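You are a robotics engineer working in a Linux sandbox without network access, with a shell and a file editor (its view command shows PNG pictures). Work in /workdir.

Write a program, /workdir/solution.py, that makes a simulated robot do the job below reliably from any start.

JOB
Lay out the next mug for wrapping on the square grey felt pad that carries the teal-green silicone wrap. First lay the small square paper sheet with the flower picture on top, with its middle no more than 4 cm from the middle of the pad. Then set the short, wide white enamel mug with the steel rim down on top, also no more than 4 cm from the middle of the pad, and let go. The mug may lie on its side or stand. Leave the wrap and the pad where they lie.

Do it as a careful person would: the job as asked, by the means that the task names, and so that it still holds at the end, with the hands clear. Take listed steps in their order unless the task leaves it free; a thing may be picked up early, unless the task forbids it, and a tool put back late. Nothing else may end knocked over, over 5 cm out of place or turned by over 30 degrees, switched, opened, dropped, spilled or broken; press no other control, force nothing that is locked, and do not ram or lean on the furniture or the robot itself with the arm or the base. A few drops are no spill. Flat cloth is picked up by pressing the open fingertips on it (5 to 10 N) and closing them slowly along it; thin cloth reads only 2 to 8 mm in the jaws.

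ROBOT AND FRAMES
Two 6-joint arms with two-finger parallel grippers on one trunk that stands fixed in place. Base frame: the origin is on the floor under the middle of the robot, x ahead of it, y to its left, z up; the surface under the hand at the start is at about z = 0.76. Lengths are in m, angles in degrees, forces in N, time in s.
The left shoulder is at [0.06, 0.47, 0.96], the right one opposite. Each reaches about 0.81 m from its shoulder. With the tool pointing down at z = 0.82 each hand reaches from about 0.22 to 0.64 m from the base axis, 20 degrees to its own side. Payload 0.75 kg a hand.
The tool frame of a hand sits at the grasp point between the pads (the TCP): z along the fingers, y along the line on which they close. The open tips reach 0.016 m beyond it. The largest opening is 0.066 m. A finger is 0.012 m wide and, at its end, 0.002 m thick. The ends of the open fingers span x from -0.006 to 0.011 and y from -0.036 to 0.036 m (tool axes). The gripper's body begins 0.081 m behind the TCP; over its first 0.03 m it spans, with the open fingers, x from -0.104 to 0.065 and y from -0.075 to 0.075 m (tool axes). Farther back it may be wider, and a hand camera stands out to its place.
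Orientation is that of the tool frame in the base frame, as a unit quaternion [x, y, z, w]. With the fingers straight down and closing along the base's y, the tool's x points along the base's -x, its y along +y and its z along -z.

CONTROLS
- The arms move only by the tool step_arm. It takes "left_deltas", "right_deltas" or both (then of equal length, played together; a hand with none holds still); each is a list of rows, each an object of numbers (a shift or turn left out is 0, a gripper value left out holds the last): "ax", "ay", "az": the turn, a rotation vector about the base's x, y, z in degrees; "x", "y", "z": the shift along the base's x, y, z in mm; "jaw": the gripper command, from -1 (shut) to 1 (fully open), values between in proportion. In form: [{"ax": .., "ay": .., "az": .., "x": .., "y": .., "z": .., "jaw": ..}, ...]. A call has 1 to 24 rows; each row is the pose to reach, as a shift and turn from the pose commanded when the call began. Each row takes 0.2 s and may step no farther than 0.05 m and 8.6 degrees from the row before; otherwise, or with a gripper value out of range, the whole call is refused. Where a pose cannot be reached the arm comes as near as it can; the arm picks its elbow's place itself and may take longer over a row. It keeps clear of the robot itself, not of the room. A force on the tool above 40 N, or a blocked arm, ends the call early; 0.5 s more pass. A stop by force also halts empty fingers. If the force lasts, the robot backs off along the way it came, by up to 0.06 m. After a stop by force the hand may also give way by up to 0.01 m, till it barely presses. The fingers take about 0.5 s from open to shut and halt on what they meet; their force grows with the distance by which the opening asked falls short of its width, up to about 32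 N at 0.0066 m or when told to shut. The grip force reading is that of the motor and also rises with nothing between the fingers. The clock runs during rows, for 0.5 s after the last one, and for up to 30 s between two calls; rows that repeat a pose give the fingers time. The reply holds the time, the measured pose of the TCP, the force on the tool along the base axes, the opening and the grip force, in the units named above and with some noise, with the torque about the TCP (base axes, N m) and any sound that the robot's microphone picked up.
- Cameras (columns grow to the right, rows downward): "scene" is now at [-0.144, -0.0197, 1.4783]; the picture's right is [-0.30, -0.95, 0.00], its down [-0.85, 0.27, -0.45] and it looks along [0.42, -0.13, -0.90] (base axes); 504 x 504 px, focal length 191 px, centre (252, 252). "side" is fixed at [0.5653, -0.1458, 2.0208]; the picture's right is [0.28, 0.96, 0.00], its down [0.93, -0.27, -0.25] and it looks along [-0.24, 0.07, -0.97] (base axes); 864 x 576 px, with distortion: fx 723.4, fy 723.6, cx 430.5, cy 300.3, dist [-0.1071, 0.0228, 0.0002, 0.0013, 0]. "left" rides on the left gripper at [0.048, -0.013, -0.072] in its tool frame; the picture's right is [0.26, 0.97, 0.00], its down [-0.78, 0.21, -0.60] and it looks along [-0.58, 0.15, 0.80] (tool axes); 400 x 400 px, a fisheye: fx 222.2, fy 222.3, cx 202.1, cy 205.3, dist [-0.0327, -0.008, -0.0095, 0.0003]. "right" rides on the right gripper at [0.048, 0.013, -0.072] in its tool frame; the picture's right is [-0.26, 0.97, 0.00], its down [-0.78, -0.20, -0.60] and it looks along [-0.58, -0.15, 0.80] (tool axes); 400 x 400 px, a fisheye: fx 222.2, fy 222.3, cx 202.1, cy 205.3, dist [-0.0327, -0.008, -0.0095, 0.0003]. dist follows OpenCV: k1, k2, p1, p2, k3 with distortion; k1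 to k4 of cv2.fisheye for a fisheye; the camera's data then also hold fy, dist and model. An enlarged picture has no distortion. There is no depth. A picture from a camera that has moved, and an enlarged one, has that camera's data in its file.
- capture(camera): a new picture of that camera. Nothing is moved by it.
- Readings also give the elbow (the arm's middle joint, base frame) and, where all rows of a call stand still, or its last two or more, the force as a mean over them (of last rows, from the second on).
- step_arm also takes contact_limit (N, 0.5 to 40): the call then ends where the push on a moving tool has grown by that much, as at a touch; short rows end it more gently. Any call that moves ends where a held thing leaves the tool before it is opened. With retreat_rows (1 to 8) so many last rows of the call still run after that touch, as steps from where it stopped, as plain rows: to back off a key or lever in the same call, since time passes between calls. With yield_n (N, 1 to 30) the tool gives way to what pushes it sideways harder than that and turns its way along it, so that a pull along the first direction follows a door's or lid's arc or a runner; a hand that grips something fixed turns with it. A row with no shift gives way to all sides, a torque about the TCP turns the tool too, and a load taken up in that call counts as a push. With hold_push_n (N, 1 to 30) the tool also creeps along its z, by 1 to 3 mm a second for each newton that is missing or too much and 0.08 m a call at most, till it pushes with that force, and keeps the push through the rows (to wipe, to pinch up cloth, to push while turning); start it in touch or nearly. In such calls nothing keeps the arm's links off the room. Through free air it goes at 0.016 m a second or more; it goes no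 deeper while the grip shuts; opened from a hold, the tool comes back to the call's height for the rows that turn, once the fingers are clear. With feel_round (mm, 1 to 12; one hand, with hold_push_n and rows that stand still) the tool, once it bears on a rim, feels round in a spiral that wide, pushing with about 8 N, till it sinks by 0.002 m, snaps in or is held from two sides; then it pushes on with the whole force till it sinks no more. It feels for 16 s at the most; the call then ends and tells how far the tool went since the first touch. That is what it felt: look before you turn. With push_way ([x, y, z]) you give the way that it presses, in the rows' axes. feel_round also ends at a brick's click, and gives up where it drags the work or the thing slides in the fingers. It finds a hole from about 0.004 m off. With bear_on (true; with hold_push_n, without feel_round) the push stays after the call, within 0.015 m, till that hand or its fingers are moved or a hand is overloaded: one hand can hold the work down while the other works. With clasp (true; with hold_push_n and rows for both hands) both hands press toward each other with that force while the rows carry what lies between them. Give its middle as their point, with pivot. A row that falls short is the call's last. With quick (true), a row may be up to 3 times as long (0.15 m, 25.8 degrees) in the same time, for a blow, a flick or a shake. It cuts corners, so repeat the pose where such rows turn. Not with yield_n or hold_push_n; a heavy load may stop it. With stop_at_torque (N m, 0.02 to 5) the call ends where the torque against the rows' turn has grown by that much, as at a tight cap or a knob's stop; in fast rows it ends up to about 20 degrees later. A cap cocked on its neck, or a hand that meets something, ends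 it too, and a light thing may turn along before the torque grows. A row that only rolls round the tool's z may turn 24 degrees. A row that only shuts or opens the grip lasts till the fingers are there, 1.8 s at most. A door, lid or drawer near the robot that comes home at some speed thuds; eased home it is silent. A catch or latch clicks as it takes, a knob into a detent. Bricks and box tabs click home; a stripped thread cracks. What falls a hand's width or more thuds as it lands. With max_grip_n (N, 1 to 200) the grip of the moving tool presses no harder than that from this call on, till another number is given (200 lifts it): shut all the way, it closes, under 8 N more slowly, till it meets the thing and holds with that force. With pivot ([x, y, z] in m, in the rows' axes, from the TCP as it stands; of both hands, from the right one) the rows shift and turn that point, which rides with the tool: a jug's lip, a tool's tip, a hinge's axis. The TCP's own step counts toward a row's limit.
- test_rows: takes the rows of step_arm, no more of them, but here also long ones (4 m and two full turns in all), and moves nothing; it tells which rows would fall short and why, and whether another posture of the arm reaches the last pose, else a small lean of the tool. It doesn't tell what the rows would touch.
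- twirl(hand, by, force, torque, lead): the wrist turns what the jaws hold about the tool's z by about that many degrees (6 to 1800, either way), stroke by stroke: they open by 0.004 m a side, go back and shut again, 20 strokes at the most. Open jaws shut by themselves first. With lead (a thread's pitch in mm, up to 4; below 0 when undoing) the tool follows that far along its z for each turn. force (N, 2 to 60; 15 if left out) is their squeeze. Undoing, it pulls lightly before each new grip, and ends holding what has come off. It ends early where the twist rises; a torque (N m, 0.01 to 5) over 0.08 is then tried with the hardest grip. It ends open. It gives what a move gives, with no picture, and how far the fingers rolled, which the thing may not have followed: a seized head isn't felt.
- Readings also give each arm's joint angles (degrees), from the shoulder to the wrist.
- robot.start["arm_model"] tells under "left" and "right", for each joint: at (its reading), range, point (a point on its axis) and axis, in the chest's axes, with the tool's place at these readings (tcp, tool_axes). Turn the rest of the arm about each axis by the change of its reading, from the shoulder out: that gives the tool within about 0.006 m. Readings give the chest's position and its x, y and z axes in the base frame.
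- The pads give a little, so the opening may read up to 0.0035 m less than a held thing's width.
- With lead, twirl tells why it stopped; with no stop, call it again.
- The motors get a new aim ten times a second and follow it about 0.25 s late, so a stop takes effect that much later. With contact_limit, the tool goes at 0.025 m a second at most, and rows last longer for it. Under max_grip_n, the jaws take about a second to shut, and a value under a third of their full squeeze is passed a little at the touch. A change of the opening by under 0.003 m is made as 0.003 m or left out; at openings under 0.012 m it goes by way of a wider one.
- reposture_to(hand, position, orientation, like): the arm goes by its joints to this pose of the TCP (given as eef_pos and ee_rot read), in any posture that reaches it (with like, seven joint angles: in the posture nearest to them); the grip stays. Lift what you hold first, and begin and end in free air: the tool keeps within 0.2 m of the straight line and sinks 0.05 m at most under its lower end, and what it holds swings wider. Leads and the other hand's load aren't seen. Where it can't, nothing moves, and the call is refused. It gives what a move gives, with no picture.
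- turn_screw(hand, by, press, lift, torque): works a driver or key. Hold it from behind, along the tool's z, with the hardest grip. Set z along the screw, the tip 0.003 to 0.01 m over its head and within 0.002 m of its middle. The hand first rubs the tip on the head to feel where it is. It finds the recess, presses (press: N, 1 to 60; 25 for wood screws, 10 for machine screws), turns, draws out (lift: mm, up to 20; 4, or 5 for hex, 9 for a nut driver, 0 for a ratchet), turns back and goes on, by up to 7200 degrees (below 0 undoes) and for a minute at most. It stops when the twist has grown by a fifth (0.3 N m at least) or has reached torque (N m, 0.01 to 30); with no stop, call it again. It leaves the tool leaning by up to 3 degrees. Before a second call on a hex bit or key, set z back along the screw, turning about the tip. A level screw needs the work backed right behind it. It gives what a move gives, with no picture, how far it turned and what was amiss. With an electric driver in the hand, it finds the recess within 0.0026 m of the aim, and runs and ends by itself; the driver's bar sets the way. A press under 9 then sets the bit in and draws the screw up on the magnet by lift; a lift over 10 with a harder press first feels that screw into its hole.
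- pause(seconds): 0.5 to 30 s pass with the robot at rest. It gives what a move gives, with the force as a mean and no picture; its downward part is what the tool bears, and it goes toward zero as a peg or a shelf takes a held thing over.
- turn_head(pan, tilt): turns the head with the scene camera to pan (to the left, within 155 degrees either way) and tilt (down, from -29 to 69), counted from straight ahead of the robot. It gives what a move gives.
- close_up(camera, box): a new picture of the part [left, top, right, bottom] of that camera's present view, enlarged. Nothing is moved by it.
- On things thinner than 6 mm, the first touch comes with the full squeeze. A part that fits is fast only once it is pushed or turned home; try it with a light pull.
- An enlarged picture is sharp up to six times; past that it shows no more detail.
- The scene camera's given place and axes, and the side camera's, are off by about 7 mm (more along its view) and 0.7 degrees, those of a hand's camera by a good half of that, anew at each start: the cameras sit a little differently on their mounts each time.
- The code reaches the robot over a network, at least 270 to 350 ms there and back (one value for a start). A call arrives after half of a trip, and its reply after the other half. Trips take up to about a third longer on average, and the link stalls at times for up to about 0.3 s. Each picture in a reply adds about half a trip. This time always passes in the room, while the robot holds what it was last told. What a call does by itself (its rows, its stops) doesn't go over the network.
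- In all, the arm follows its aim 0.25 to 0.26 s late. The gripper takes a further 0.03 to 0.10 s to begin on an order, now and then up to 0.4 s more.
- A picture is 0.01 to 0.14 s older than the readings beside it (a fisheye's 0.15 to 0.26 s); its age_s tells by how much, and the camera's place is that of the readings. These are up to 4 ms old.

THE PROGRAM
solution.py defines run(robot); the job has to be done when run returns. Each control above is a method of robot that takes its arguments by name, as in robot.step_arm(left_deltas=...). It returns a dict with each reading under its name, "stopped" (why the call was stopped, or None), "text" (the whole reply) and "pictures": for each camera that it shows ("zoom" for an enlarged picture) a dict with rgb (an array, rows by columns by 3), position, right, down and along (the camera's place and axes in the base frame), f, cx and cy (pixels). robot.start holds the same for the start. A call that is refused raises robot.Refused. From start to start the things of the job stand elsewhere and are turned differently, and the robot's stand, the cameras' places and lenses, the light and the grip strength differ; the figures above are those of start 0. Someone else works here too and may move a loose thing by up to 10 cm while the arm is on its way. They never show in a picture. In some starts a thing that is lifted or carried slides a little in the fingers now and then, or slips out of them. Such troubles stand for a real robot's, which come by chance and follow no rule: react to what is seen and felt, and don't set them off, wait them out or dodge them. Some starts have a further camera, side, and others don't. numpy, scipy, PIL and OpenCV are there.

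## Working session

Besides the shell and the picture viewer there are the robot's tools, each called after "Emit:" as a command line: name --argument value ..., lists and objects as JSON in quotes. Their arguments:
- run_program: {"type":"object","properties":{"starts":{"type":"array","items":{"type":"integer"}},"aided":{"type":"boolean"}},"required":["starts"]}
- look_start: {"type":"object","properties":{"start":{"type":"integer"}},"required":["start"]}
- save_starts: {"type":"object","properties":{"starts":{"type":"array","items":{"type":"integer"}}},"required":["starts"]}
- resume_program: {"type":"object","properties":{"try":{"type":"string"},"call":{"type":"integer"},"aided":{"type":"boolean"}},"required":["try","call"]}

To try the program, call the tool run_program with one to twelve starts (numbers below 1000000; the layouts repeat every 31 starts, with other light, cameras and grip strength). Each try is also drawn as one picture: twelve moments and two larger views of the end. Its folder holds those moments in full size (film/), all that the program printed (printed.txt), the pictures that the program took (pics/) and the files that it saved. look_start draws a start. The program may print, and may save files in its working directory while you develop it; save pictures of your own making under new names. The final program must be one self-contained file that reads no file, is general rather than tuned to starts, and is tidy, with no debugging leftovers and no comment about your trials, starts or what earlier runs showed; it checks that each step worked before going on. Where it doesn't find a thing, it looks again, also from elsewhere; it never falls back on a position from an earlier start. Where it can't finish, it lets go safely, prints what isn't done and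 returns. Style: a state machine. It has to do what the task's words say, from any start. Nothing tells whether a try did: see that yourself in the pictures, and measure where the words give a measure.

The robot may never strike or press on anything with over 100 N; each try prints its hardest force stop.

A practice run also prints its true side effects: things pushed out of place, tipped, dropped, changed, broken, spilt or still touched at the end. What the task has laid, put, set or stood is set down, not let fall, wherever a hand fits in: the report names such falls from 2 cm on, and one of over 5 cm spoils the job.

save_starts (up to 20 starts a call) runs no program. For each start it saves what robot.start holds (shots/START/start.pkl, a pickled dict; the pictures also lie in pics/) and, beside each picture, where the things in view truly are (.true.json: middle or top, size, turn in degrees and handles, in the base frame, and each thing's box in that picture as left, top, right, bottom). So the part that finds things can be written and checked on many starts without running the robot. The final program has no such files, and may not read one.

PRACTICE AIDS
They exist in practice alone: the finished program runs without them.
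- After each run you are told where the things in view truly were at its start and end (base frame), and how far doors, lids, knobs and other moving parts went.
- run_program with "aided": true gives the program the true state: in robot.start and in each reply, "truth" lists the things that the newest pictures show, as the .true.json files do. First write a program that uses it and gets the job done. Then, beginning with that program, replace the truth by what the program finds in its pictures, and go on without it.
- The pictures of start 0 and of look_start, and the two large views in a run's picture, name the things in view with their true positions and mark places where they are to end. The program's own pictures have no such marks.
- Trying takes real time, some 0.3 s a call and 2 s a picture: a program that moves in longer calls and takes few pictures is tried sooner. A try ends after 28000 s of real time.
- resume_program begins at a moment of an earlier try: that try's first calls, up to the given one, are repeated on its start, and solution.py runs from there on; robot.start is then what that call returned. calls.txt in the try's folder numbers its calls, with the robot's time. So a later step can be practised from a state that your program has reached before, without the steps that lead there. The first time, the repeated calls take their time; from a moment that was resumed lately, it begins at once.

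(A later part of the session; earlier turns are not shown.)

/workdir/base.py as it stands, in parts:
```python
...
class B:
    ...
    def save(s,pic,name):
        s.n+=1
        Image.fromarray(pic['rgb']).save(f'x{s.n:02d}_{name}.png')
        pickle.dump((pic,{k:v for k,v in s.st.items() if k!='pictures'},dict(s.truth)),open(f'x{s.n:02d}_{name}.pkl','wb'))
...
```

Emit:
run_program --starts '[4030,4031,4035,4039,4041,4043,4045,4048,4052,4054,4057,4059]'

```text
start 4030: the program ran to its end; ended at 93 s after 68 calls; force stops 0; side effects: none; picture: runs/031_start4030/film.png
truly, at the start (base frame, m): coaster transfer sheet middle [0.4, 0.21, 0.761], its own corners [[0.447, 0.262, 0.762], [0.453, 0.163, 0.761], [0.353, 0.157, 0.762], [0.348, 0.257, 0.762]], 100% lying open; pressing pad middle [0.35, -0.013, 0.766], turned 14.0 degrees; enamel mug middle [0.294, -0.311, 0.799], turned -162.0 degrees; teal silicone wrap hasp middle [0.456, 0.016, 0.786], turned to 124.1 degrees (shut 0.0, open -80.0); teal silicone wrap latch bar middle [0.457, 0.016, 0.776], turned 15.0 degrees; teal silicone wrap middle [0.35, -0.013, 0.774], its own corners [[0.266, -0.098, 0.778], [0.466, -0.043, 0.778], [0.435, 0.072, 0.778], [0.234, 0.017, 0.778]], 100% lying open; teal silicone wrap hook bar middle [0.24, -0.044, 0.776], turned 15.0 degrees; tumbler lid middle [0.592, 0.088, 0.768], turned -70.0 degrees; button guard middle [0.77, 0.18, 0.956], slid to 0.0 (shut 0.0, open 0.022); basket release button middle [0.771, 0.181, 0.95], slid to -0.0 (shut 0.0, open 0.005); butcher paper sheet middle [0.59, -0.216, 0.76], its own corners [[0.572, -0.067, 0.76], [0.47, -0.307, 0.761], [0.608, -0.365, 0.761], [0.71, -0.126, 0.76]], 100% lying open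; air fryer timer dial middle [0.797, 0.242, 1.045], turned to 0.0 degrees (shut 0.0, open 300.0); steel tumbler middle [0.739, 0.019, 0.802], turned -64.0 degrees; tumbler transfer paper middle [0.745, 0.016, 0.806], its own corners [[0.684, -0.033, 0.838], [0.7, -0.051, 0.806], [0.831, 0.022, 0.812], [0.813, 0.044, 0.839]], 30% lying open
truly, at the end (base frame, m): coaster transfer sheet middle [0.354, -0.021, 0.775], its own corners [[0.413, 0.017, 0.775], [0.391, -0.081, 0.776], [0.294, -0.059, 0.776], [0.321, 0.03, 0.775]], 100% lying open; pressing pad middle [0.35, -0.013, 0.766], turned 14.0 degrees; enamel mug middle [0.356, -0.01, 0.813], turned 176.0 degrees; oven glove middle [0.342, 0.771, 0.774], turned -86.0 degrees; coaster blank middle [0.58, -0.62, 0.762], turned -84.0 degrees; narrow heat tape roll middle [0.645, 0.602, 0.824], turned 43.0 degrees; tape drum middle [0.647, 0.6, 0.825], turned to -0.0 degrees (shut 0.0, open 360.0); trivet middle [0.63, -0.47, 0.769], turned -85.0 degrees; tape dispenser middle [0.634, 0.588, 0.801], turned 43.0 degrees
truly, parts that move: teal silicone wrap hasp turns from 0 (shut) to -80 (open) degrees: 124.1 at the start, 124.1 to 124.1 on the way, 124.1 at the end; button guard slides from 0 (shut) to 22 (open) mm: 0 at the start, 0 to 0 on the way, 0 at the end; basket release button slides from 0 (shut) to 5 (open) mm: -0 at the start, -0 to -0 on the way, -0 at the end; air fryer timer dial turns from 0 (shut) to 300 (open) degrees: 0 at the start, 0 to 0 on the way, 0 at the end; tape drum turns from 0 (shut) to 360 (open) degrees: -0 at the start, -0 to -0 on the way, -0 at the end; air fryer drawer slides from 0 (shut) to 235 (open) mm: 0 at the start, 0 to 0 on the way, 0 at the end
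Done.

start 4031: the program ran to its end; ended at 103 s after 69 calls; force stops 0; side effects: none; picture: runs/031_start4031/film.png
truly, at the start (base frame, m): coaster transfer sheet middle [0.4, 0.21, 0.761], its own corners [[0.447, 0.262, 0.762], [0.453, 0.163, 0.761], [0.353, 0.157, 0.762], [0.347, 0.257, 0.762]], 100% lying open; pressing pad middle [0.351, 0.008, 0.766], turned -88.0 degrees; enamel mug middle [0.415, -0.238, 0.799], turned 96.0 degrees; teal silicone wrap hook bar middle [0.345, 0.122, 0.776], turned -87.0 degrees; teal silicone wrap middle [0.351, 0.008, 0.774], its own corners [[0.286, 0.109, 0.778], [0.297, -0.099, 0.778], [0.416, -0.093, 0.778], [0.405, 0.115, 0.778]], 100% lying open; teal silicone wrap hasp middle [0.357, -0.102, 0.786], turned to 124.0 degrees (shut 0.0, open -80.0); tumbler lid middle [0.592, 0.088, 0.768], turned -70.0 degrees; teal silicone wrap latch bar middle [0.357, -0.103, 0.776], turned -87.0 degrees; button guard middle [0.77, 0.18, 0.956], slid to 0.0 (shut 0.0, open 0.022); basket release button middle [0.771, 0.181, 0.95], slid to -0.0 (shut 0.0, open 0.005); steel tumbler middle [0.739, 0.019, 0.802], turned -64.0 degrees; air fryer timer dial middle [0.797, 0.242, 1.045], turned to 0.0 degrees (shut 0.0, open 300.0); tumbler transfer paper middle [0.745, 0.017, 0.806], its own corners [[0.684, -0.033, 0.838], [0.7, -0.051, 0.806], [0.831, 0.022, 0.812], [0.813, 0.044, 0.839]], 30% lying open; air fryer drawer middle [0.803, 0.256, 0.864], slid to 0.0 (shut 0.0, open 0.235); air fryer temperature dial middle [0.819, 0.29, 1.066], turned to 0.0 degrees (shut 0.0, open 240.0)
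truly, at the end (base frame, m): coaster transfer sheet middle [0.346, 0.013, 0.775], its own corners [[0.405, 0.051, 0.776], [0.384, -0.047, 0.775], [0.286, -0.025, 0.775], [0.318, 0.055, 0.774]], 100% lying open; pressing pad middle [0.351, 0.008, 0.766], turned -88.0 degrees; enamel mug middle [0.349, 0.023, 0.813], turned 99.0 degrees; oven glove middle [0.342, 0.771, 0.774], turned -86.0 degrees; coaster blank middle [0.58, -0.62, 0.762], turned -84.0 degrees; narrow heat tape roll middle [0.645, 0.603, 0.824], turned 43.0 degrees; tape drum middle [0.647, 0.6, 0.825], turned to -0.0 degrees (shut 0.0, open 360.0); tape dispenser middle [0.634, 0.588, 0.801], turned 43.0 degrees; trivet middle [0.63, -0.47, 0.769], turned -85.0 degrees
truly, parts that move: teal silicone wrap hasp turns from 0 (shut) to -80 (open) degrees: 124 at the start, 124 to 124.1 on the way, 124.1 at the end; button guard slides from 0 (shut) to 22 (open) mm: 0 at the start, 0 to 0 on the way, 0 at the end; basket release button slides from 0 (shut) to 5 (open) mm: -0 at the start, -0 to -0 on the way, -0 at the end; air fryer timer dial turns from 0 (shut) to 300 (open) degrees: 0 at the start, 0 to 0 on the way, 0 at the end; air fryer drawer slides from 0 (shut) to 235 (open) mm: 0 at the start, 0 to 0 on the way, 0 at the end; air fryer temperature dial turns from 0 (shut) to 240 (open) degrees: 0 at the start, 0 to 0 on the way, 0 at the end; tape drum turns from 0 (shut) to 360 (open) degrees: -0 at the start, -0 to -0 on the way, -0 at the end
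Done.

start 4035: the program ran to its end; ended at 131 s after 96 calls; force stops 0; side effects: none; picture: runs/031_start4035/film.png
truly, at the start (base frame, m): coaster transfer sheet middle [0.4, 0.21, 0.761], its own corners [[0.447, 0.262, 0.762], [0.453, 0.163, 0.761], [0.353, 0.157, 0.762], [0.348, 0.257, 0.762]], 100% lying open; pressing pad middle [0.346, 0.005, 0.766], turned -93.0 degrees; enamel mug middle [0.281, -0.234, 0.799], turned -149.0 degrees; teal silicone wrap hook bar middle [0.35, 0.119, 0.776], turned -92.0 degrees; teal silicone wrap middle [0.346, 0.005, 0.774], its own corners [[0.29, 0.111, 0.778], [0.283, -0.097, 0.778], [0.402, -0.101, 0.778], [0.409, 0.107, 0.778]], 100% lying open; teal silicone wrap hasp middle [0.343, -0.105, 0.786], turned to 124.0 degrees (shut 0.0, open -80.0); teal silicone wrap latch bar middle [0.343, -0.106, 0.776], turned -92.0 degrees; tumbler lid middle [0.592, 0.088, 0.768], turned -70.0 degrees; butcher paper sheet middle [0.59, -0.216, 0.76], its own corners [[0.572, -0.067, 0.76], [0.47, -0.307, 0.761], [0.608, -0.365, 0.761], [0.71, -0.126, 0.76]], 100% lying open; button guard middle [0.77, 0.18, 0.956], slid to 0.0 (shut 0.0, open 0.022); basket release button middle [0.771, 0.181, 0.95], slid to -0.0 (shut 0.0, open 0.005); steel tumbler middle [0.739, 0.019, 0.802], turned -64.0 degrees; tumbler transfer paper middle [0.745, 0.016, 0.806], its own corners [[0.684, -0.033, 0.838], [0.7, -0.051, 0.806], [0.831, 0.022, 0.812], [0.813, 0.044, 0.839]], 30% lying open; air fryer timer dial middle [0.797, 0.242, 1.045], turned to 0.0 degrees (shut 0.0, open 300.0); air fryer drawer middle [0.803, 0.256, 0.864], slid to 0.0 (shut 0.0, open 0.235)
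truly, at the end (base frame, m): coaster transfer sheet middle [0.345, 0.003, 0.775], its own corners [[0.407, 0.035, 0.776], [0.377, -0.06, 0.776], [0.282, -0.029, 0.776], [0.319, 0.053, 0.779]], 100% lying open; pressing pad middle [0.346, 0.005, 0.766], turned -93.0 degrees; enamel mug middle [0.33, 0.011, 0.813], turned 174.0 degrees; oven glove middle [0.342, 0.771, 0.774], turned -86.0 degrees; narrow heat tape roll middle [0.645, 0.602, 0.824], turned 43.0 degrees; tape drum middle [0.647, 0.6, 0.825], turned to -0.0 degrees (shut 0.0, open 360.0); coaster blank middle [0.58, -0.62, 0.762], turned -84.0 degrees; tape dispenser middle [0.634, 0.588, 0.801], turned 43.0 degrees; trivet middle [0.63, -0.47, 0.769], turned -85.0 degrees
truly, parts that move: teal silicone wrap hasp turns from 0 (shut) to -80 (open) degrees: 124 at the start, 124 to 125.9 on the way, 125.9 at the end; button guard slides from 0 (shut) to 22 (open) mm: 0 at the start, 0 to 0 on the way, 0 at the end; basket release button slides from 0 (shut) to 5 (open) mm: -0 at the start, -0 to -0 on the way, -0 at the end; air fryer timer dial turns from 0 (shut) to 300 (open) degrees: 0 at the start, 0 to 0 on the way, 0 at the end; air fryer drawer slides from 0 (shut) to 235 (open) mm: 0 at the start, 0 to 0 on the way, 0 at the end; tape drum turns from 0 (shut) to 360 (open) degrees: -0 at the start, -0 to -0 on the way, -0 at the end
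carry_mug: stopped in row 6 (right hand): the held thing left the tool; the commanded pose is now the measured one
Done.

start 4039: the program ran to its end; ended at 99 s after 67 calls; force stops 0; side effects: none; picture: runs/031_start4039/film.png
truly, at the start (base frame, m): coaster transfer sheet middle [0.4, 0.21, 0.761], its own corners [[0.447, 0.262, 0.762], [0.453, 0.163, 0.761], [0.353, 0.157, 0.762], [0.347, 0.257, 0.762]], 100% lying open; pressing pad middle [0.387, 0.013, 0.766], turned 1.0 degrees; enamel mug middle [0.268, -0.225, 0.799], turned -39.0 degrees; teal silicone wrap hook bar middle [0.273, 0.009, 0.776], turned 2.0 degrees; teal silicone wrap middle [0.387, 0.013, 0.774], its own corners [[0.285, -0.05, 0.778], [0.493, -0.043, 0.778], [0.489, 0.076, 0.778], [0.281, 0.069, 0.778]], 100% lying open; teal silicone wrap hasp middle [0.497, 0.017, 0.786], turned to 124.0 degrees (shut 0.0, open -80.0); teal silicone wrap latch bar middle [0.498, 0.017, 0.776], turned 2.0 degrees; butcher paper sheet middle [0.59, -0.216, 0.76], its own corners [[0.572, -0.067, 0.76], [0.47, -0.306, 0.761], [0.609, -0.365, 0.761], [0.71, -0.126, 0.76]], 100% lying open; tumbler lid middle [0.592, 0.088, 0.768], turned -70.0 degrees; seam tape middle [0.725, -0.035, 0.806], turned -55.0 degrees
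truly, at the end (base frame, m): coaster transfer sheet middle [0.366, 0.005, 0.775], its own corners [[0.433, 0.028, 0.776], [0.389, -0.062, 0.776], [0.3, -0.018, 0.777], [0.348, 0.06, 0.777]], 100% lying open; pressing pad middle [0.387, 0.013, 0.766], turned 1.0 degrees; enamel mug middle [0.379, 0.005, 0.813], turned -40.0 degrees; oven glove middle [0.342, 0.771, 0.774], turned -86.0 degrees; coaster blank middle [0.58, -0.62, 0.762], turned -84.0 degrees; narrow heat tape roll middle [0.645, 0.603, 0.824], turned 43.0 degrees; tape drum middle [0.647, 0.6, 0.825], turned to -0.0 degrees (shut 0.0, open 360.0); tape dispenser middle [0.634, 0.588, 0.801], turned 43.0 degrees; trivet middle [0.63, -0.47, 0.769], turned -85.0 degrees
truly, parts that move: teal silicone wrap hasp turns from 0 (shut) to -80 (open) degrees: 124 at the start, 124 to 124.1 on the way, 124.1 at the end; tape drum turns from 0 (shut) to 360 (open) degrees: -0 at the start, -0 to -0 on the way, -0 at the end; basket release button slides from 0 (shut) to 5 (open) mm: -0 at the start, -0 to -0 on the way, -0 at the end; button guard slides from 0 (shut) to 22 (open) mm: 0 at the start, 0 to 0 on the way, 0 at the end
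Done.

start 4041: the program ran to its end; ended at 99 s after 69 calls; force stops 0; side effects: none; picture: runs/031_start4041/film.png
truly, at the start (base frame, m): coaster transfer sheet middle [0.4, 0.26, 0.761], its own corners [[0.447, 0.312, 0.762], [0.453, 0.213, 0.761], [0.353, 0.207, 0.762], [0.348, 0.307, 0.762]], 100% lying open; pressing pad middle [0.335, 0.044, 0.766], turned 8.0 degrees; enamel mug middle [0.381, -0.334, 0.799], turned -62.0 degrees; teal silicone wrap hasp middle [0.444, 0.06, 0.786], turned to 124.1 degrees (shut 0.0, open -80.0); teal silicone wrap middle [0.335, 0.044, 0.774], its own corners [[0.241, -0.03, 0.778], [0.447, 0.001, 0.778], [0.429, 0.118, 0.778], [0.223, 0.087, 0.778]], 100% lying open; teal silicone wrap latch bar middle [0.445, 0.061, 0.776], turned 9.0 degrees; butcher paper sheet middle [0.59, -0.166, 0.76], its own corners [[0.572, -0.017, 0.76], [0.47, -0.257, 0.761], [0.609, -0.315, 0.761], [0.71, -0.076, 0.76]], 100% lying open; teal silicone wrap hook bar middle [0.222, 0.027, 0.776], turned 9.0 degrees; tumbler lid middle [0.592, 0.138, 0.768], turned -70.0 degrees; button guard middle [0.77, 0.23, 0.956], slid to 0.0 (shut 0.0, open 0.022); basket release button middle [0.771, 0.231, 0.95], slid to -0.0 (shut 0.0, open 0.005); air fryer timer dial middle [0.797, 0.292, 1.045], turned to 0.0 degrees (shut 0.0, open 300.0); air fryer drawer middle [0.803, 0.306, 0.864], slid to 0.0 (shut 0.0, open 0.235); air fryer temperature dial middle [0.819, 0.339, 1.066], turned to 0.0 degrees (shut 0.0, open 240.0); steel tumbler middle [0.739, 0.069, 0.802], turned -64.0 degrees; tumbler transfer paper middle [0.745, 0.066, 0.806], its own corners [[0.684, 0.017, 0.838], [0.7, -0.001, 0.806], [0.831,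 0.072, 0.812], [0.813, 0.094, 0.839]], 30% lying open
truly, at the end (base frame, m): coaster transfer sheet middle [0.332, 0.05, 0.775], its own corners [[0.395, 0.082, 0.777], [0.364, -0.013, 0.776], [0.269, 0.019, 0.775], [0.308, 0.099, 0.78]], 100% lying open; pressing pad middle [0.335, 0.044, 0.766], turned 8.0 degrees; enamel mug middle [0.329, 0.036, 0.813], turned -57.0 degrees; coaster blank middle [0.58, -0.57, 0.762], turned -84.0 degrees; oven glove middle [0.342, 0.821, 0.774], turned -86.0 degrees; tape drum middle [0.647, 0.65, 0.825], turned to -0.0 degrees (shut 0.0, open 360.0); narrow heat tape roll middle [0.645, 0.652, 0.824], turned 43.0 degrees; trivet middle [0.63, -0.42, 0.769], turned -85.0 degrees; tape dispenser middle [0.634, 0.638, 0.801], turned 43.0 degrees
truly, parts that move: teal silicone wrap hasp turns from 0 (shut) to -80 (open) degrees: 124.1 at the start, 124.1 to 124.1 on the way, 124.1 at the end; button guard slides from 0 (shut) to 22 (open) mm: 0 at the start, 0 to 0 on the way, 0 at the end; basket release button slides from 0 (shut) to 5 (open) mm: -0 at the start, -0 to -0 on the way, -0 at the end; air fryer timer dial turns from 0 (shut) to 300 (open) degrees: 0 at the start, 0 to 0 on the way, 0 at the end; air fryer drawer slides from 0 (shut) to 235 (open) mm: 0 at the start, 0 to 0 on the way, 0 at the end; air fryer temperature dial turns from 0 (shut) to 240 (open) degrees: 0 at the start, 0 to 0 on the way, 0 at the end; tape drum turns from 0 (shut) to 360 (open) degrees: -0 at the start, -0 to -0 on the way, -0 at the end
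Done.

start 4043: the program ran to its end; ended at 115 s after 79 calls; force stops 0; side effects: none; picture: runs/031_start4043/film.png
truly, at the start (base frame, m): coaster transfer sheet middle [0.45, 0.16, 0.761], its own corners [[0.497, 0.212, 0.762], [0.503, 0.113, 0.761], [0.403, 0.107, 0.762], [0.398, 0.207, 0.762]], 100% lying open; pressing pad middle [0.39, -0.066, 0.766], turned 111.0 degrees; enamel mug middle [0.37, -0.3, 0.799], turned 162.0 degrees; teal silicone wrap hasp middle [0.348, 0.036, 0.786], turned to 124.1 degrees (shut 0.0, open -80.0); teal silicone wrap latch bar middle [0.348, 0.037, 0.776], turned 112.0 degrees; teal silicone wrap hook bar middle [0.433, -0.172, 0.776], turned 112.0 degrees; teal silicone wrap middle [0.39, -0.066, 0.774], its own corners [[0.484, -0.139, 0.778], [0.405, 0.053, 0.778], [0.295, 0.008, 0.778], [0.374, -0.185, 0.778]], 100% lying open; tumbler lid middle [0.642, 0.038, 0.768], turned -70.0 degrees; butcher paper sheet middle [0.64, -0.266, 0.76], its own corners [[0.622, -0.117, 0.76], [0.52, -0.357, 0.761], [0.658, -0.415, 0.761], [0.76, -0.176, 0.76]], 100% lying open
truly, at the end (base frame, m): coaster transfer sheet middle [0.387, -0.068, 0.775], its own corners [[0.448, -0.032, 0.776], [0.424, -0.129, 0.775], [0.327, -0.105, 0.775], [0.358, -0.019, 0.779]], 100% lying open; pressing pad middle [0.39, -0.066, 0.766], turned 111.0 degrees; enamel mug middle [0.379, -0.061, 0.813], turned 166.0 degrees; oven glove middle [0.392, 0.721, 0.774], turned -86.0 degrees; narrow heat tape roll middle [0.695, 0.552, 0.824], turned 43.0 degrees; coaster blank middle [0.63, -0.67, 0.762], turned -84.0 degrees; tape drum middle [0.697, 0.55, 0.825], turned to -0.0 degrees (shut 0.0, open 360.0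); trivet middle [0.68, -0.52, 0.769], turned -85.0 degrees; tape dispenser middle [0.684, 0.538, 0.801], turned 43.0 degrees; teal silicone wrap hook bar middle [0.433, -0.172, 0.776], turned 112.0 degrees
truly, parts that move: teal silicone wrap hasp turns from 0 (shut) to -80 (open) degrees: 124.1 at the start, 124.1 to 124.1 on the way, 124.1 at the end; tape drum turns from 0 (shut) to 360 (open) degrees: -0 at the start, -0 to -0 on the way, -0 at the end; basket release button slides from 0 (shut) to 5 (open) mm: -0 at the start, -0 to -0 on the way, -0 at the end; button guard slides from 0 (shut) to 22 (open) mm: 0 at the start, 0 to 0 on the way, 0 at the end
grip_mug: the mug has moved
Done.

start 4045: the program ran to its end; ended at 100 s after 69 calls; force stops 0; side effects: none; picture: runs/031_start4045/film.png
truly, at the start (base frame, m): coaster transfer sheet middle [0.45, 0.16, 0.761], its own corners [[0.497, 0.212, 0.762], [0.503, 0.113, 0.761], [0.403, 0.107, 0.762], [0.397, 0.207, 0.762]], 100% lying open; pressing pad middle [0.357, -0.037, 0.766], turned -90.0 degrees; enamel mug middle [0.427, -0.333, 0.799], turned -33.0 degrees; teal silicone wrap hasp middle [0.359, -0.147, 0.786], turned to 124.0 degrees (shut 0.0, open -80.0); teal silicone wrap latch bar middle [0.359, -0.148, 0.776], turned -89.0 degrees; teal silicone wrap hook bar middle [0.355, 0.077, 0.776], turned -89.0 degrees; teal silicone wrap middle [0.357, -0.037, 0.774], its own corners [[0.296, 0.066, 0.778], [0.299, -0.142, 0.778], [0.418, -0.14, 0.778], [0.415, 0.068, 0.778]], 100% lying open; butcher paper sheet middle [0.64, -0.266, 0.76], its own corners [[0.622, -0.117, 0.76], [0.52, -0.356, 0.761], [0.659, -0.415, 0.761], [0.76, -0.176, 0.76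]], 100% lying open; tumbler lid middle [0.642, 0.038, 0.768], turned -70.0 degrees
truly, at the end (base frame, m): coaster transfer sheet middle [0.373, -0.036, 0.775], its own corners [[0.428, 0.009, 0.776], [0.418, -0.09, 0.776], [0.318, -0.08, 0.774], [0.336, 0.011, 0.775]], 100% lying open; pressing pad middle [0.357, -0.037, 0.766], turned -90.0 degrees; enamel mug middle [0.363, -0.037, 0.813], turned -38.0 degrees; oven glove middle [0.392, 0.721, 0.774], turned -86.0 degrees; narrow heat tape roll middle [0.695, 0.553, 0.824], turned 43.0 degrees; tape drum middle [0.697, 0.55, 0.825], turned to -0.0 degrees (shut 0.0, open 360.0); coaster blank middle [0.63, -0.67, 0.762], turned -84.0 degrees; tape dispenser middle [0.684, 0.538, 0.801], turned 43.0 degrees; trivet middle [0.68, -0.52, 0.769], turned -85.0 degrees; teal silicone wrap hasp middle [0.359, -0.147, 0.786], turned to 124.1 degrees (shut 0.0, open -80.0)
truly, parts that move: teal silicone wrap hasp turns from 0 (shut) to -80 (open) degrees: 124 at the start, 124 to 124.1 on the way, 124.1 at the end; tape drum turns from 0 (shut) to 360 (open) degrees: -0 at the start, -0 to -0 on the way, -0 at the end; basket release button slides from 0 (shut) to 5 (open) mm: -0 at the start, -0 to -0 on the way, -0 at the end; button guard slides from 0 (shut) to 22 (open) mm: 0 at the start, 0 to 0 on the way, 0 at the end; air fryer drawer slides from 0 (shut) to 235 (open) mm: 0 at the start, 0 to 0 on the way, 0 at the end
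Done.

start 4048: the program ran to its end; ended at 107 s after 80 calls; force stops 0; side effects: none; picture: runs/031_start4048/film.png
truly, at the start (base frame, m): coaster transfer sheet middle [0.4, 0.16, 0.761], its own corners [[0.447, 0.212, 0.762], [0.453, 0.113, 0.761], [0.353, 0.107, 0.762], [0.347, 0.207, 0.762]], 100% lying open; pressing pad middle [0.309, -0.033, 0.766], turned -87.0 degrees; enamel mug middle [0.347, -0.335, 0.799], turned -48.0 degrees; teal silicone wrap hook bar middle [0.302, 0.081, 0.776], turned -86.0 degrees; trivet middle [0.63, -0.52, 0.769], turned -85.0 degrees; teal silicone wrap middle [0.309, -0.033, 0.774], its own corners [[0.243, 0.067, 0.778], [0.256, -0.141, 0.778], [0.375, -0.133, 0.778], [0.362, 0.075, 0.778]], 100% lying open; coaster blank middle [0.58, -0.67, 0.762], turned -84.0 degrees; butcher paper sheet middle [0.59, -0.266, 0.76], its own corners [[0.572, -0.117, 0.76], [0.47, -0.356, 0.761], [0.609, -0.415, 0.761], [0.71, -0.176, 0.76]], 100% lying open; teal silicone wrap hasp middle [0.316, -0.143, 0.786], turned to 124.1 degrees (shut 0.0, open -80.0); teal silicone wrap latch bar middle [0.316, -0.144, 0.776], turned -86.0 degrees; tumbler lid middle [0.592, 0.038, 0.768], turned -70.0 degrees; coaster blank middle [0.705, -0.674, 0.762], turned -95.0 degrees; blank mug middle [0.842, -0.508, 0.808], turned -115.0 degrees; lint roller middle [0.65, -0.805, 0.786], turned 3.0 degrees; basket release button middle [0.771, 0.131, 0.95], slid to -0.0 (shut 0.0, open 0.005)
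truly, at the end (base frame, m): coaster transfer sheet middle [0.304, -0.035, 0.775], its own corners [[0.369, -0.009, 0.776], [0.329, -0.101, 0.776], [0.238, -0.061, 0.775], [0.283, 0.017, 0.779]], 100% lying open; pressing pad middle [0.309, -0.033, 0.766], turned -87.0 degrees; enamel mug middle [0.313, -0.037, 0.813], turned -41.0 degrees; oven glove middle [0.342, 0.721, 0.774], turned -86.0 degrees; narrow heat tape roll middle [0.645, 0.553, 0.824], turned 43.0 degrees; tape drum middle [0.647, 0.55, 0.825], turned to -0.0 degrees (shut 0.0, open 360.0); tape dispenser middle [0.634, 0.538, 0.801], turned 43.0 degrees; trivet middle [0.63, -0.52, 0.769], turned -85.0 degrees; coaster blank middle [0.58, -0.67, 0.762], turned -84.0 degrees; teal silicone wrap hasp middle [0.316, -0.143, 0.786], turned to 124.3 degrees (shut 0.0, open -80.0)
truly, parts that move: teal silicone wrap hasp turns from 0 (shut) to -80 (open) degrees: 124.1 at the start, 124.1 to 124.3 on the way, 124.3 at the end; basket release button slides from 0 (shut) to 5 (open) mm: -0 at the start, -0 to -0 on the way, -0 at the end; tape drum turns from 0 (shut) to 360 (open) degrees: -0 at the start, -0 to -0 on the way, -0 at the end; air fryer drawer slides from 0 (shut) to 235 (open) mm: 0 at the start, 0 to 0 on the way, 0 at the end
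grip_mug: the mug has moved
Done.

start 4052: the program ran to its end; ended at 118 s after 78 calls; force stops 0; side effects: none; picture: runs/031_start4052/film.png
truly, at the start (base frame, m): coaster transfer sheet middle [0.4, 0.21, 0.761], its own corners [[0.447, 0.262, 0.762], [0.453, 0.163, 0.761], [0.353, 0.157, 0.762], [0.347, 0.257, 0.762]], 100% lying open; pressing pad middle [0.323, 0.024, 0.766], turned 87.0 degrees; enamel mug middle [0.321, -0.37, 0.799], turned 180.0 degrees; teal silicone wrap hook bar middle [0.318, -0.09, 0.776], turned 88.0 degrees; teal silicone wrap hasp middle [0.327, 0.134, 0.786], turned to 124.0 degrees (shut 0.0, open -80.0); teal silicone wrap middle [0.323, 0.024, 0.774], its own corners [[0.378, -0.082, 0.778], [0.387, 0.126, 0.778], [0.268, 0.13, 0.778], [0.259, -0.077, 0.778]], 100% lying open; teal silicone wrap latch bar middle [0.327, 0.135, 0.776], turned 88.0 degrees; butcher paper sheet middle [0.59, -0.216, 0.76], its own corners [[0.572, -0.067, 0.76], [0.47, -0.306, 0.761], [0.609, -0.365, 0.761], [0.71, -0.126, 0.76]], 100% lying open; tumbler lid middle [0.592, 0.088, 0.768], turned -70.0 degrees; steel tumbler middle [0.739, 0.019, 0.802], turned -64.0 degrees
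truly, at the end (base frame, m): coaster transfer sheet middle [0.322, 0.025, 0.775], its own corners [[0.382, 0.063, 0.775], [0.36, -0.035, 0.775], [0.262, -0.013, 0.776], [0.292, 0.073, 0.78]], 100% lying open; pressing pad middle [0.323, 0.024, 0.766], turned 87.0 degrees; enamel mug middle [0.32, 0.028, 0.813], turned 178.0 degrees; oven glove middle [0.342, 0.771, 0.774], turned -86.0 degrees; coaster blank middle [0.58, -0.62, 0.762], turned -84.0 degrees; narrow heat tape roll middle [0.645, 0.603, 0.824], turned 43.0 degrees; tape drum middle [0.647, 0.6, 0.825], turned to -0.0 degrees (shut 0.0, open 360.0); tape dispenser middle [0.634, 0.588, 0.801], turned 43.0 degrees; trivet middle [0.63, -0.47, 0.769], turned -85.0 degrees
truly, parts that move: teal silicone wrap hasp turns from 0 (shut) to -80 (open) degrees: 124 at the start, 124 to 124.1 on the way, 124.1 at the end; tape drum turns from 0 (shut) to 360 (open) degrees: -0 at the start, -0 to -0 on the way, -0 at the end; air fryer drawer slides from 0 (shut) to 235 (open) mm: 0 at the start, 0 to 0 on the way, 0 at the end
grip_mug: the mug has moved
Done.

start 4054: the program ran to its end; ended at 134 s after 96 calls; force stops 0; side effects: none; picture: runs/031_start4054/film.png
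truly, at the start (base frame, m): coaster transfer sheet middle [0.45, 0.16, 0.761], its own corners [[0.497, 0.212, 0.762], [0.503, 0.113, 0.761], [0.403, 0.107, 0.762], [0.397, 0.207, 0.762]], 100% lying open; pressing pad middle [0.359, -0.056, 0.766], turned 96.0 degrees; enamel mug middle [0.444, -0.405, 0.799], turned 103.0 degrees; teal silicone wrap hook bar middle [0.374, -0.17, 0.776], turned 98.0 degrees; teal silicone wrap hasp middle [0.345, 0.053, 0.786], turned to 124.0 degrees (shut 0.0, open -80.0); teal silicone wrap latch bar middle [0.345, 0.054, 0.776], turned 98.0 degrees; teal silicone wrap middle [0.359, -0.056, 0.774], its own corners [[0.432, -0.151, 0.778], [0.404, 0.055, 0.778], [0.286, 0.039, 0.778], [0.314, -0.167, 0.778]], 100% lying open; butcher paper sheet middle [0.64, -0.266, 0.76], its own corners [[0.622, -0.117, 0.76], [0.52, -0.356, 0.761], [0.659, -0.415, 0.761], [0.76, -0.176, 0.76]], 100% lying open; tumbler lid middle [0.642, 0.038, 0.768], turned -70.0 degrees
truly, at the end (base frame, m): coaster transfer sheet middle [0.364, -0.041, 0.775], its own corners [[0.427, -0.009, 0.776], [0.395, -0.104, 0.775], [0.3, -0.071, 0.775], [0.343, 0.003, 0.776]], 100% lying open; pressing pad middle [0.359, -0.056, 0.766], turned 96.0 degrees; enamel mug middle [0.367, -0.039, 0.813], turned 97.0 degrees; oven glove middle [0.392, 0.721, 0.774], turned -86.0 degrees; narrow heat tape roll middle [0.695, 0.553, 0.824], turned 43.0 degrees; coaster blank middle [0.63, -0.67, 0.762], turned -84.0 degrees; tape drum middle [0.697, 0.55, 0.825], turned to -0.0 degrees (shut 0.0, open 360.0); teal silicone wrap hook bar middle [0.374, -0.169, 0.776], turned 98.0 degrees; trivet middle [0.68, -0.52, 0.769], turned -85.0 degrees; tape dispenser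 middle [0.684, 0.538, 0.801], turned 43.0 degrees
truly, parts that move: teal silicone wrap hasp turns from 0 (shut) to -80 (open) degrees: 124 at the start, 124 to 124.1 on the way, 124.1 at the end; tape drum turns from 0 (shut) to 360 (open) degrees: -0 at the start, -0 to -0 on the way, -0 at the end
carry_mug: stopped in row 5 (right hand): the held thing left the tool; the commanded pose is now the measured one
Done.

start 4057: the program ran to its end; ended at 97 s after 69 calls; force stops 0; side effects: none; picture: runs/031_start4057/film.png
truly, at the start (base frame, m): coaster transfer sheet middle [0.45, 0.21, 0.761], its own corners [[0.497, 0.262, 0.762], [0.503, 0.163, 0.761], [0.403, 0.157, 0.762], [0.398, 0.257, 0.762]], 100% lying open; pressing pad middle [0.36, 0.019, 0.766], turned 88.0 degrees; enamel mug middle [0.383, -0.308, 0.799], turned 51.0 degrees; teal silicone wrap hasp middle [0.362, 0.129, 0.786], turned to 124.0 degrees (shut 0.0, open -80.0); teal silicone wrap latch bar middle [0.362, 0.13, 0.776], turned 89.0 degrees; teal silicone wrap hook bar middle [0.357, -0.095, 0.776], turned 89.0 degrees; teal silicone wrap middle [0.36, 0.019, 0.774], its own corners [[0.417, -0.086, 0.778], [0.422, 0.122, 0.778], [0.303, 0.124, 0.778], [0.298, -0.084, 0.778]], 100% lying open; tumbler lid middle [0.642, 0.088, 0.768], turned -70.0 degrees; butcher paper sheet middle [0.64, -0.216, 0.76], its own corners [[0.622, -0.067, 0.76], [0.52, -0.307, 0.761], [0.658, -0.365, 0.761], [0.76, -0.126, 0.76]], 100% lying open; button guard middle [0.82, 0.18, 0.956], slid to 0.0 (shut 0.0, open 0.022); basket release button middle [0.821, 0.181, 0.95], slid to -0.0 (shut 0.0, open 0.005)
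truly, at the end (base frame, m): coaster transfer sheet middle [0.354, 0.026, 0.775], its own corners [[0.412, 0.066, 0.777], [0.393, -0.032, 0.775], [0.295, -0.013, 0.774], [0.326, 0.069, 0.774]], 100% lying open; pressing pad middle [0.36, 0.019, 0.766], turned 88.0 degrees; enamel mug middle [0.363, 0.019, 0.813], turned 47.0 degrees; oven glove middle [0.392, 0.771, 0.774], turned -86.0 degrees; coaster blank middle [0.63, -0.62, 0.762], turned -84.0 degrees; narrow heat tape roll middle [0.695, 0.602, 0.824], turned 43.0 degrees; tape drum middle [0.697, 0.6, 0.825], turned to -0.0 degrees (shut 0.0, open 360.0); tape dispenser middle [0.684, 0.588, 0.801], turned 43.0 degrees; trivet middle [0.68, -0.47, 0.769], turned -85.0 degrees
truly, parts that move: teal silicone wrap hasp turns from 0 (shut) to -80 (open) degrees: 124 at the start, 124 to 124.1 on the way, 124.1 at the end; button guard slides from 0 (shut) to 22 (open) mm: 0 at the start, 0 to 0 on the way, 0 at the end; basket release button slides from 0 (shut) to 5 (open) mm: -0 at the start, -0 to -0 on the way, -0 at the end; tape drum turns from 0 (shut) to 360 (open) degrees: -0 at the start, -0 to -0 on the way, -0 at the end
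Done.

start 4059: the program ran to its end; ended at 137 s after 90 calls; force stops 0; side effects: none; picture: runs/031_start4059/film.png
truly, at the start (base frame, m): coaster transfer sheet middle [0.4, 0.16, 0.761], its own corners [[0.447, 0.212, 0.762], [0.453, 0.113, 0.761], [0.353, 0.107, 0.762], [0.347, 0.207, 0.762]], 100% lying open; pressing pad middle [0.368, -0.044, 0.766], turned 96.0 degrees; enamel mug middle [0.321, -0.249, 0.799], turned 171.0 degrees; teal silicone wrap hook bar middle [0.381, -0.158, 0.776], turned 97.0 degrees; teal silicone wrap hasp middle [0.355, 0.065, 0.786], turned to 124.1 degrees (shut 0.0, open -80.0); teal silicone wrap latch bar middle [0.355, 0.066, 0.776], turned 97.0 degrees; teal silicone wrap middle [0.368, -0.044, 0.774], its own corners [[0.439, -0.14, 0.778], [0.415, 0.066, 0.778], [0.297, 0.052, 0.778], [0.321, -0.154, 0.778]], 100% lying open; butcher paper sheet middle [0.59, -0.266, 0.76], its own corners [[0.572, -0.117, 0.76], [0.47, -0.356, 0.761], [0.609, -0.415, 0.761], [0.71, -0.176, 0.76]], 100% lying open; tumbler lid middle [0.592, 0.038, 0.768], turned -70.0 degrees; trivet middle [0.63, -0.52, 0.769], turned -85.0 degrees; steel tumbler middle [0.739, -0.031, 0.802], turned -64.0 degrees; basket release button middle [0.771, 0.131, 0.95], slid to -0.0 (shut 0.0, open 0.005); tumbler transfer paper middle [0.745, -0.033, 0.806], its own corners [[0.684, -0.083, 0.838], [0.7, -0.101, 0.806], [0.831, -0.028, 0.812], [0.813, -0.006, 0.839]], 30% lying open
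truly, at the end (base frame, m): coaster transfer sheet middle [0.355, -0.053, 0.775], its own corners [[0.423, -0.033, 0.775], [0.374, -0.12, 0.776], [0.287, -0.071, 0.776], [0.339, 0.004, 0.777]], 100% lying open; pressing pad middle [0.368, -0.044, 0.766], turned 96.0 degrees; enamel mug middle [0.353, -0.047, 0.813], turned 170.0 degrees; oven glove middle [0.342, 0.721, 0.774], turned -86.0 degrees; narrow heat tape roll middle [0.645, 0.553, 0.824], turned 43.0 degrees; tape drum middle [0.647, 0.55, 0.825], turned to -0.0 degrees (shut 0.0, open 360.0); trivet middle [0.63, -0.52, 0.769], turned -85.0 degrees; tape dispenser middle [0.634, 0.538, 0.801], turned 43.0 degrees; coaster blank middle [0.58, -0.67, 0.762], turned -84.0 degrees; teal silicone wrap hook bar middle [0.381, -0.158, 0.776], turned 97.0 degrees
truly, parts that move: teal silicone wrap hasp turns from 0 (shut) to -80 (open) degrees: 124.1 at the start, 124.1 to 124.2 on the way, 124.2 at the end; basket release button slides from 0 (shut) to 5 (open) mm: -0 at the start, -0 to -0 on the way, -0 at the end; tape drum turns from 0 (shut) to 360 (open) degrees: -0 at the start, -0 to -0 on the way, -0 at the end; air fryer drawer slides from 0 (shut) to 235 (open) mm: 0 at the start, 0 to 0 on the way, 0 at the end
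lift_sheet: the sheet has stayed down
Done.
```

```bash
cd /workdir && cat > mz2.py <<'E'
import sys,glob
from PIL import Image, ImageDraw
r=sys.argv[1]; lo,hi=int(sys.argv[2]),int(sys.argv[3]); S=int(sys.argv[4]) if len(sys.argv)>4 else 300
ps=[p for p in sorted(glob.glob(f'runs/{r}/pics/*.png')) if lo<=int(p.split('/')[-1][:3])<=hi]
W=1800//S
im=Image.new('RGB',(W*S,(len(ps)+W-1)//W*S))
for i,p in enumerate(ps):
    q=Image.open(p).convert('RGB').resize((S,S)); ImageDraw.Draw(q).text((3,3),p.split('/')[-1][:-4],fill=(255,0,0)); im.paste(q,(i%W*S,i//W*S))
im.save(sys.argv[5] if len(sys.argv)>5 else '/tmp/m.png')
E
python mz2.py 031_start4059 9 70 300 /tmp/m.png; python mz2.py 031_start4035 58 125 300 /tmp/m2.png
```

```text
(no output)
```

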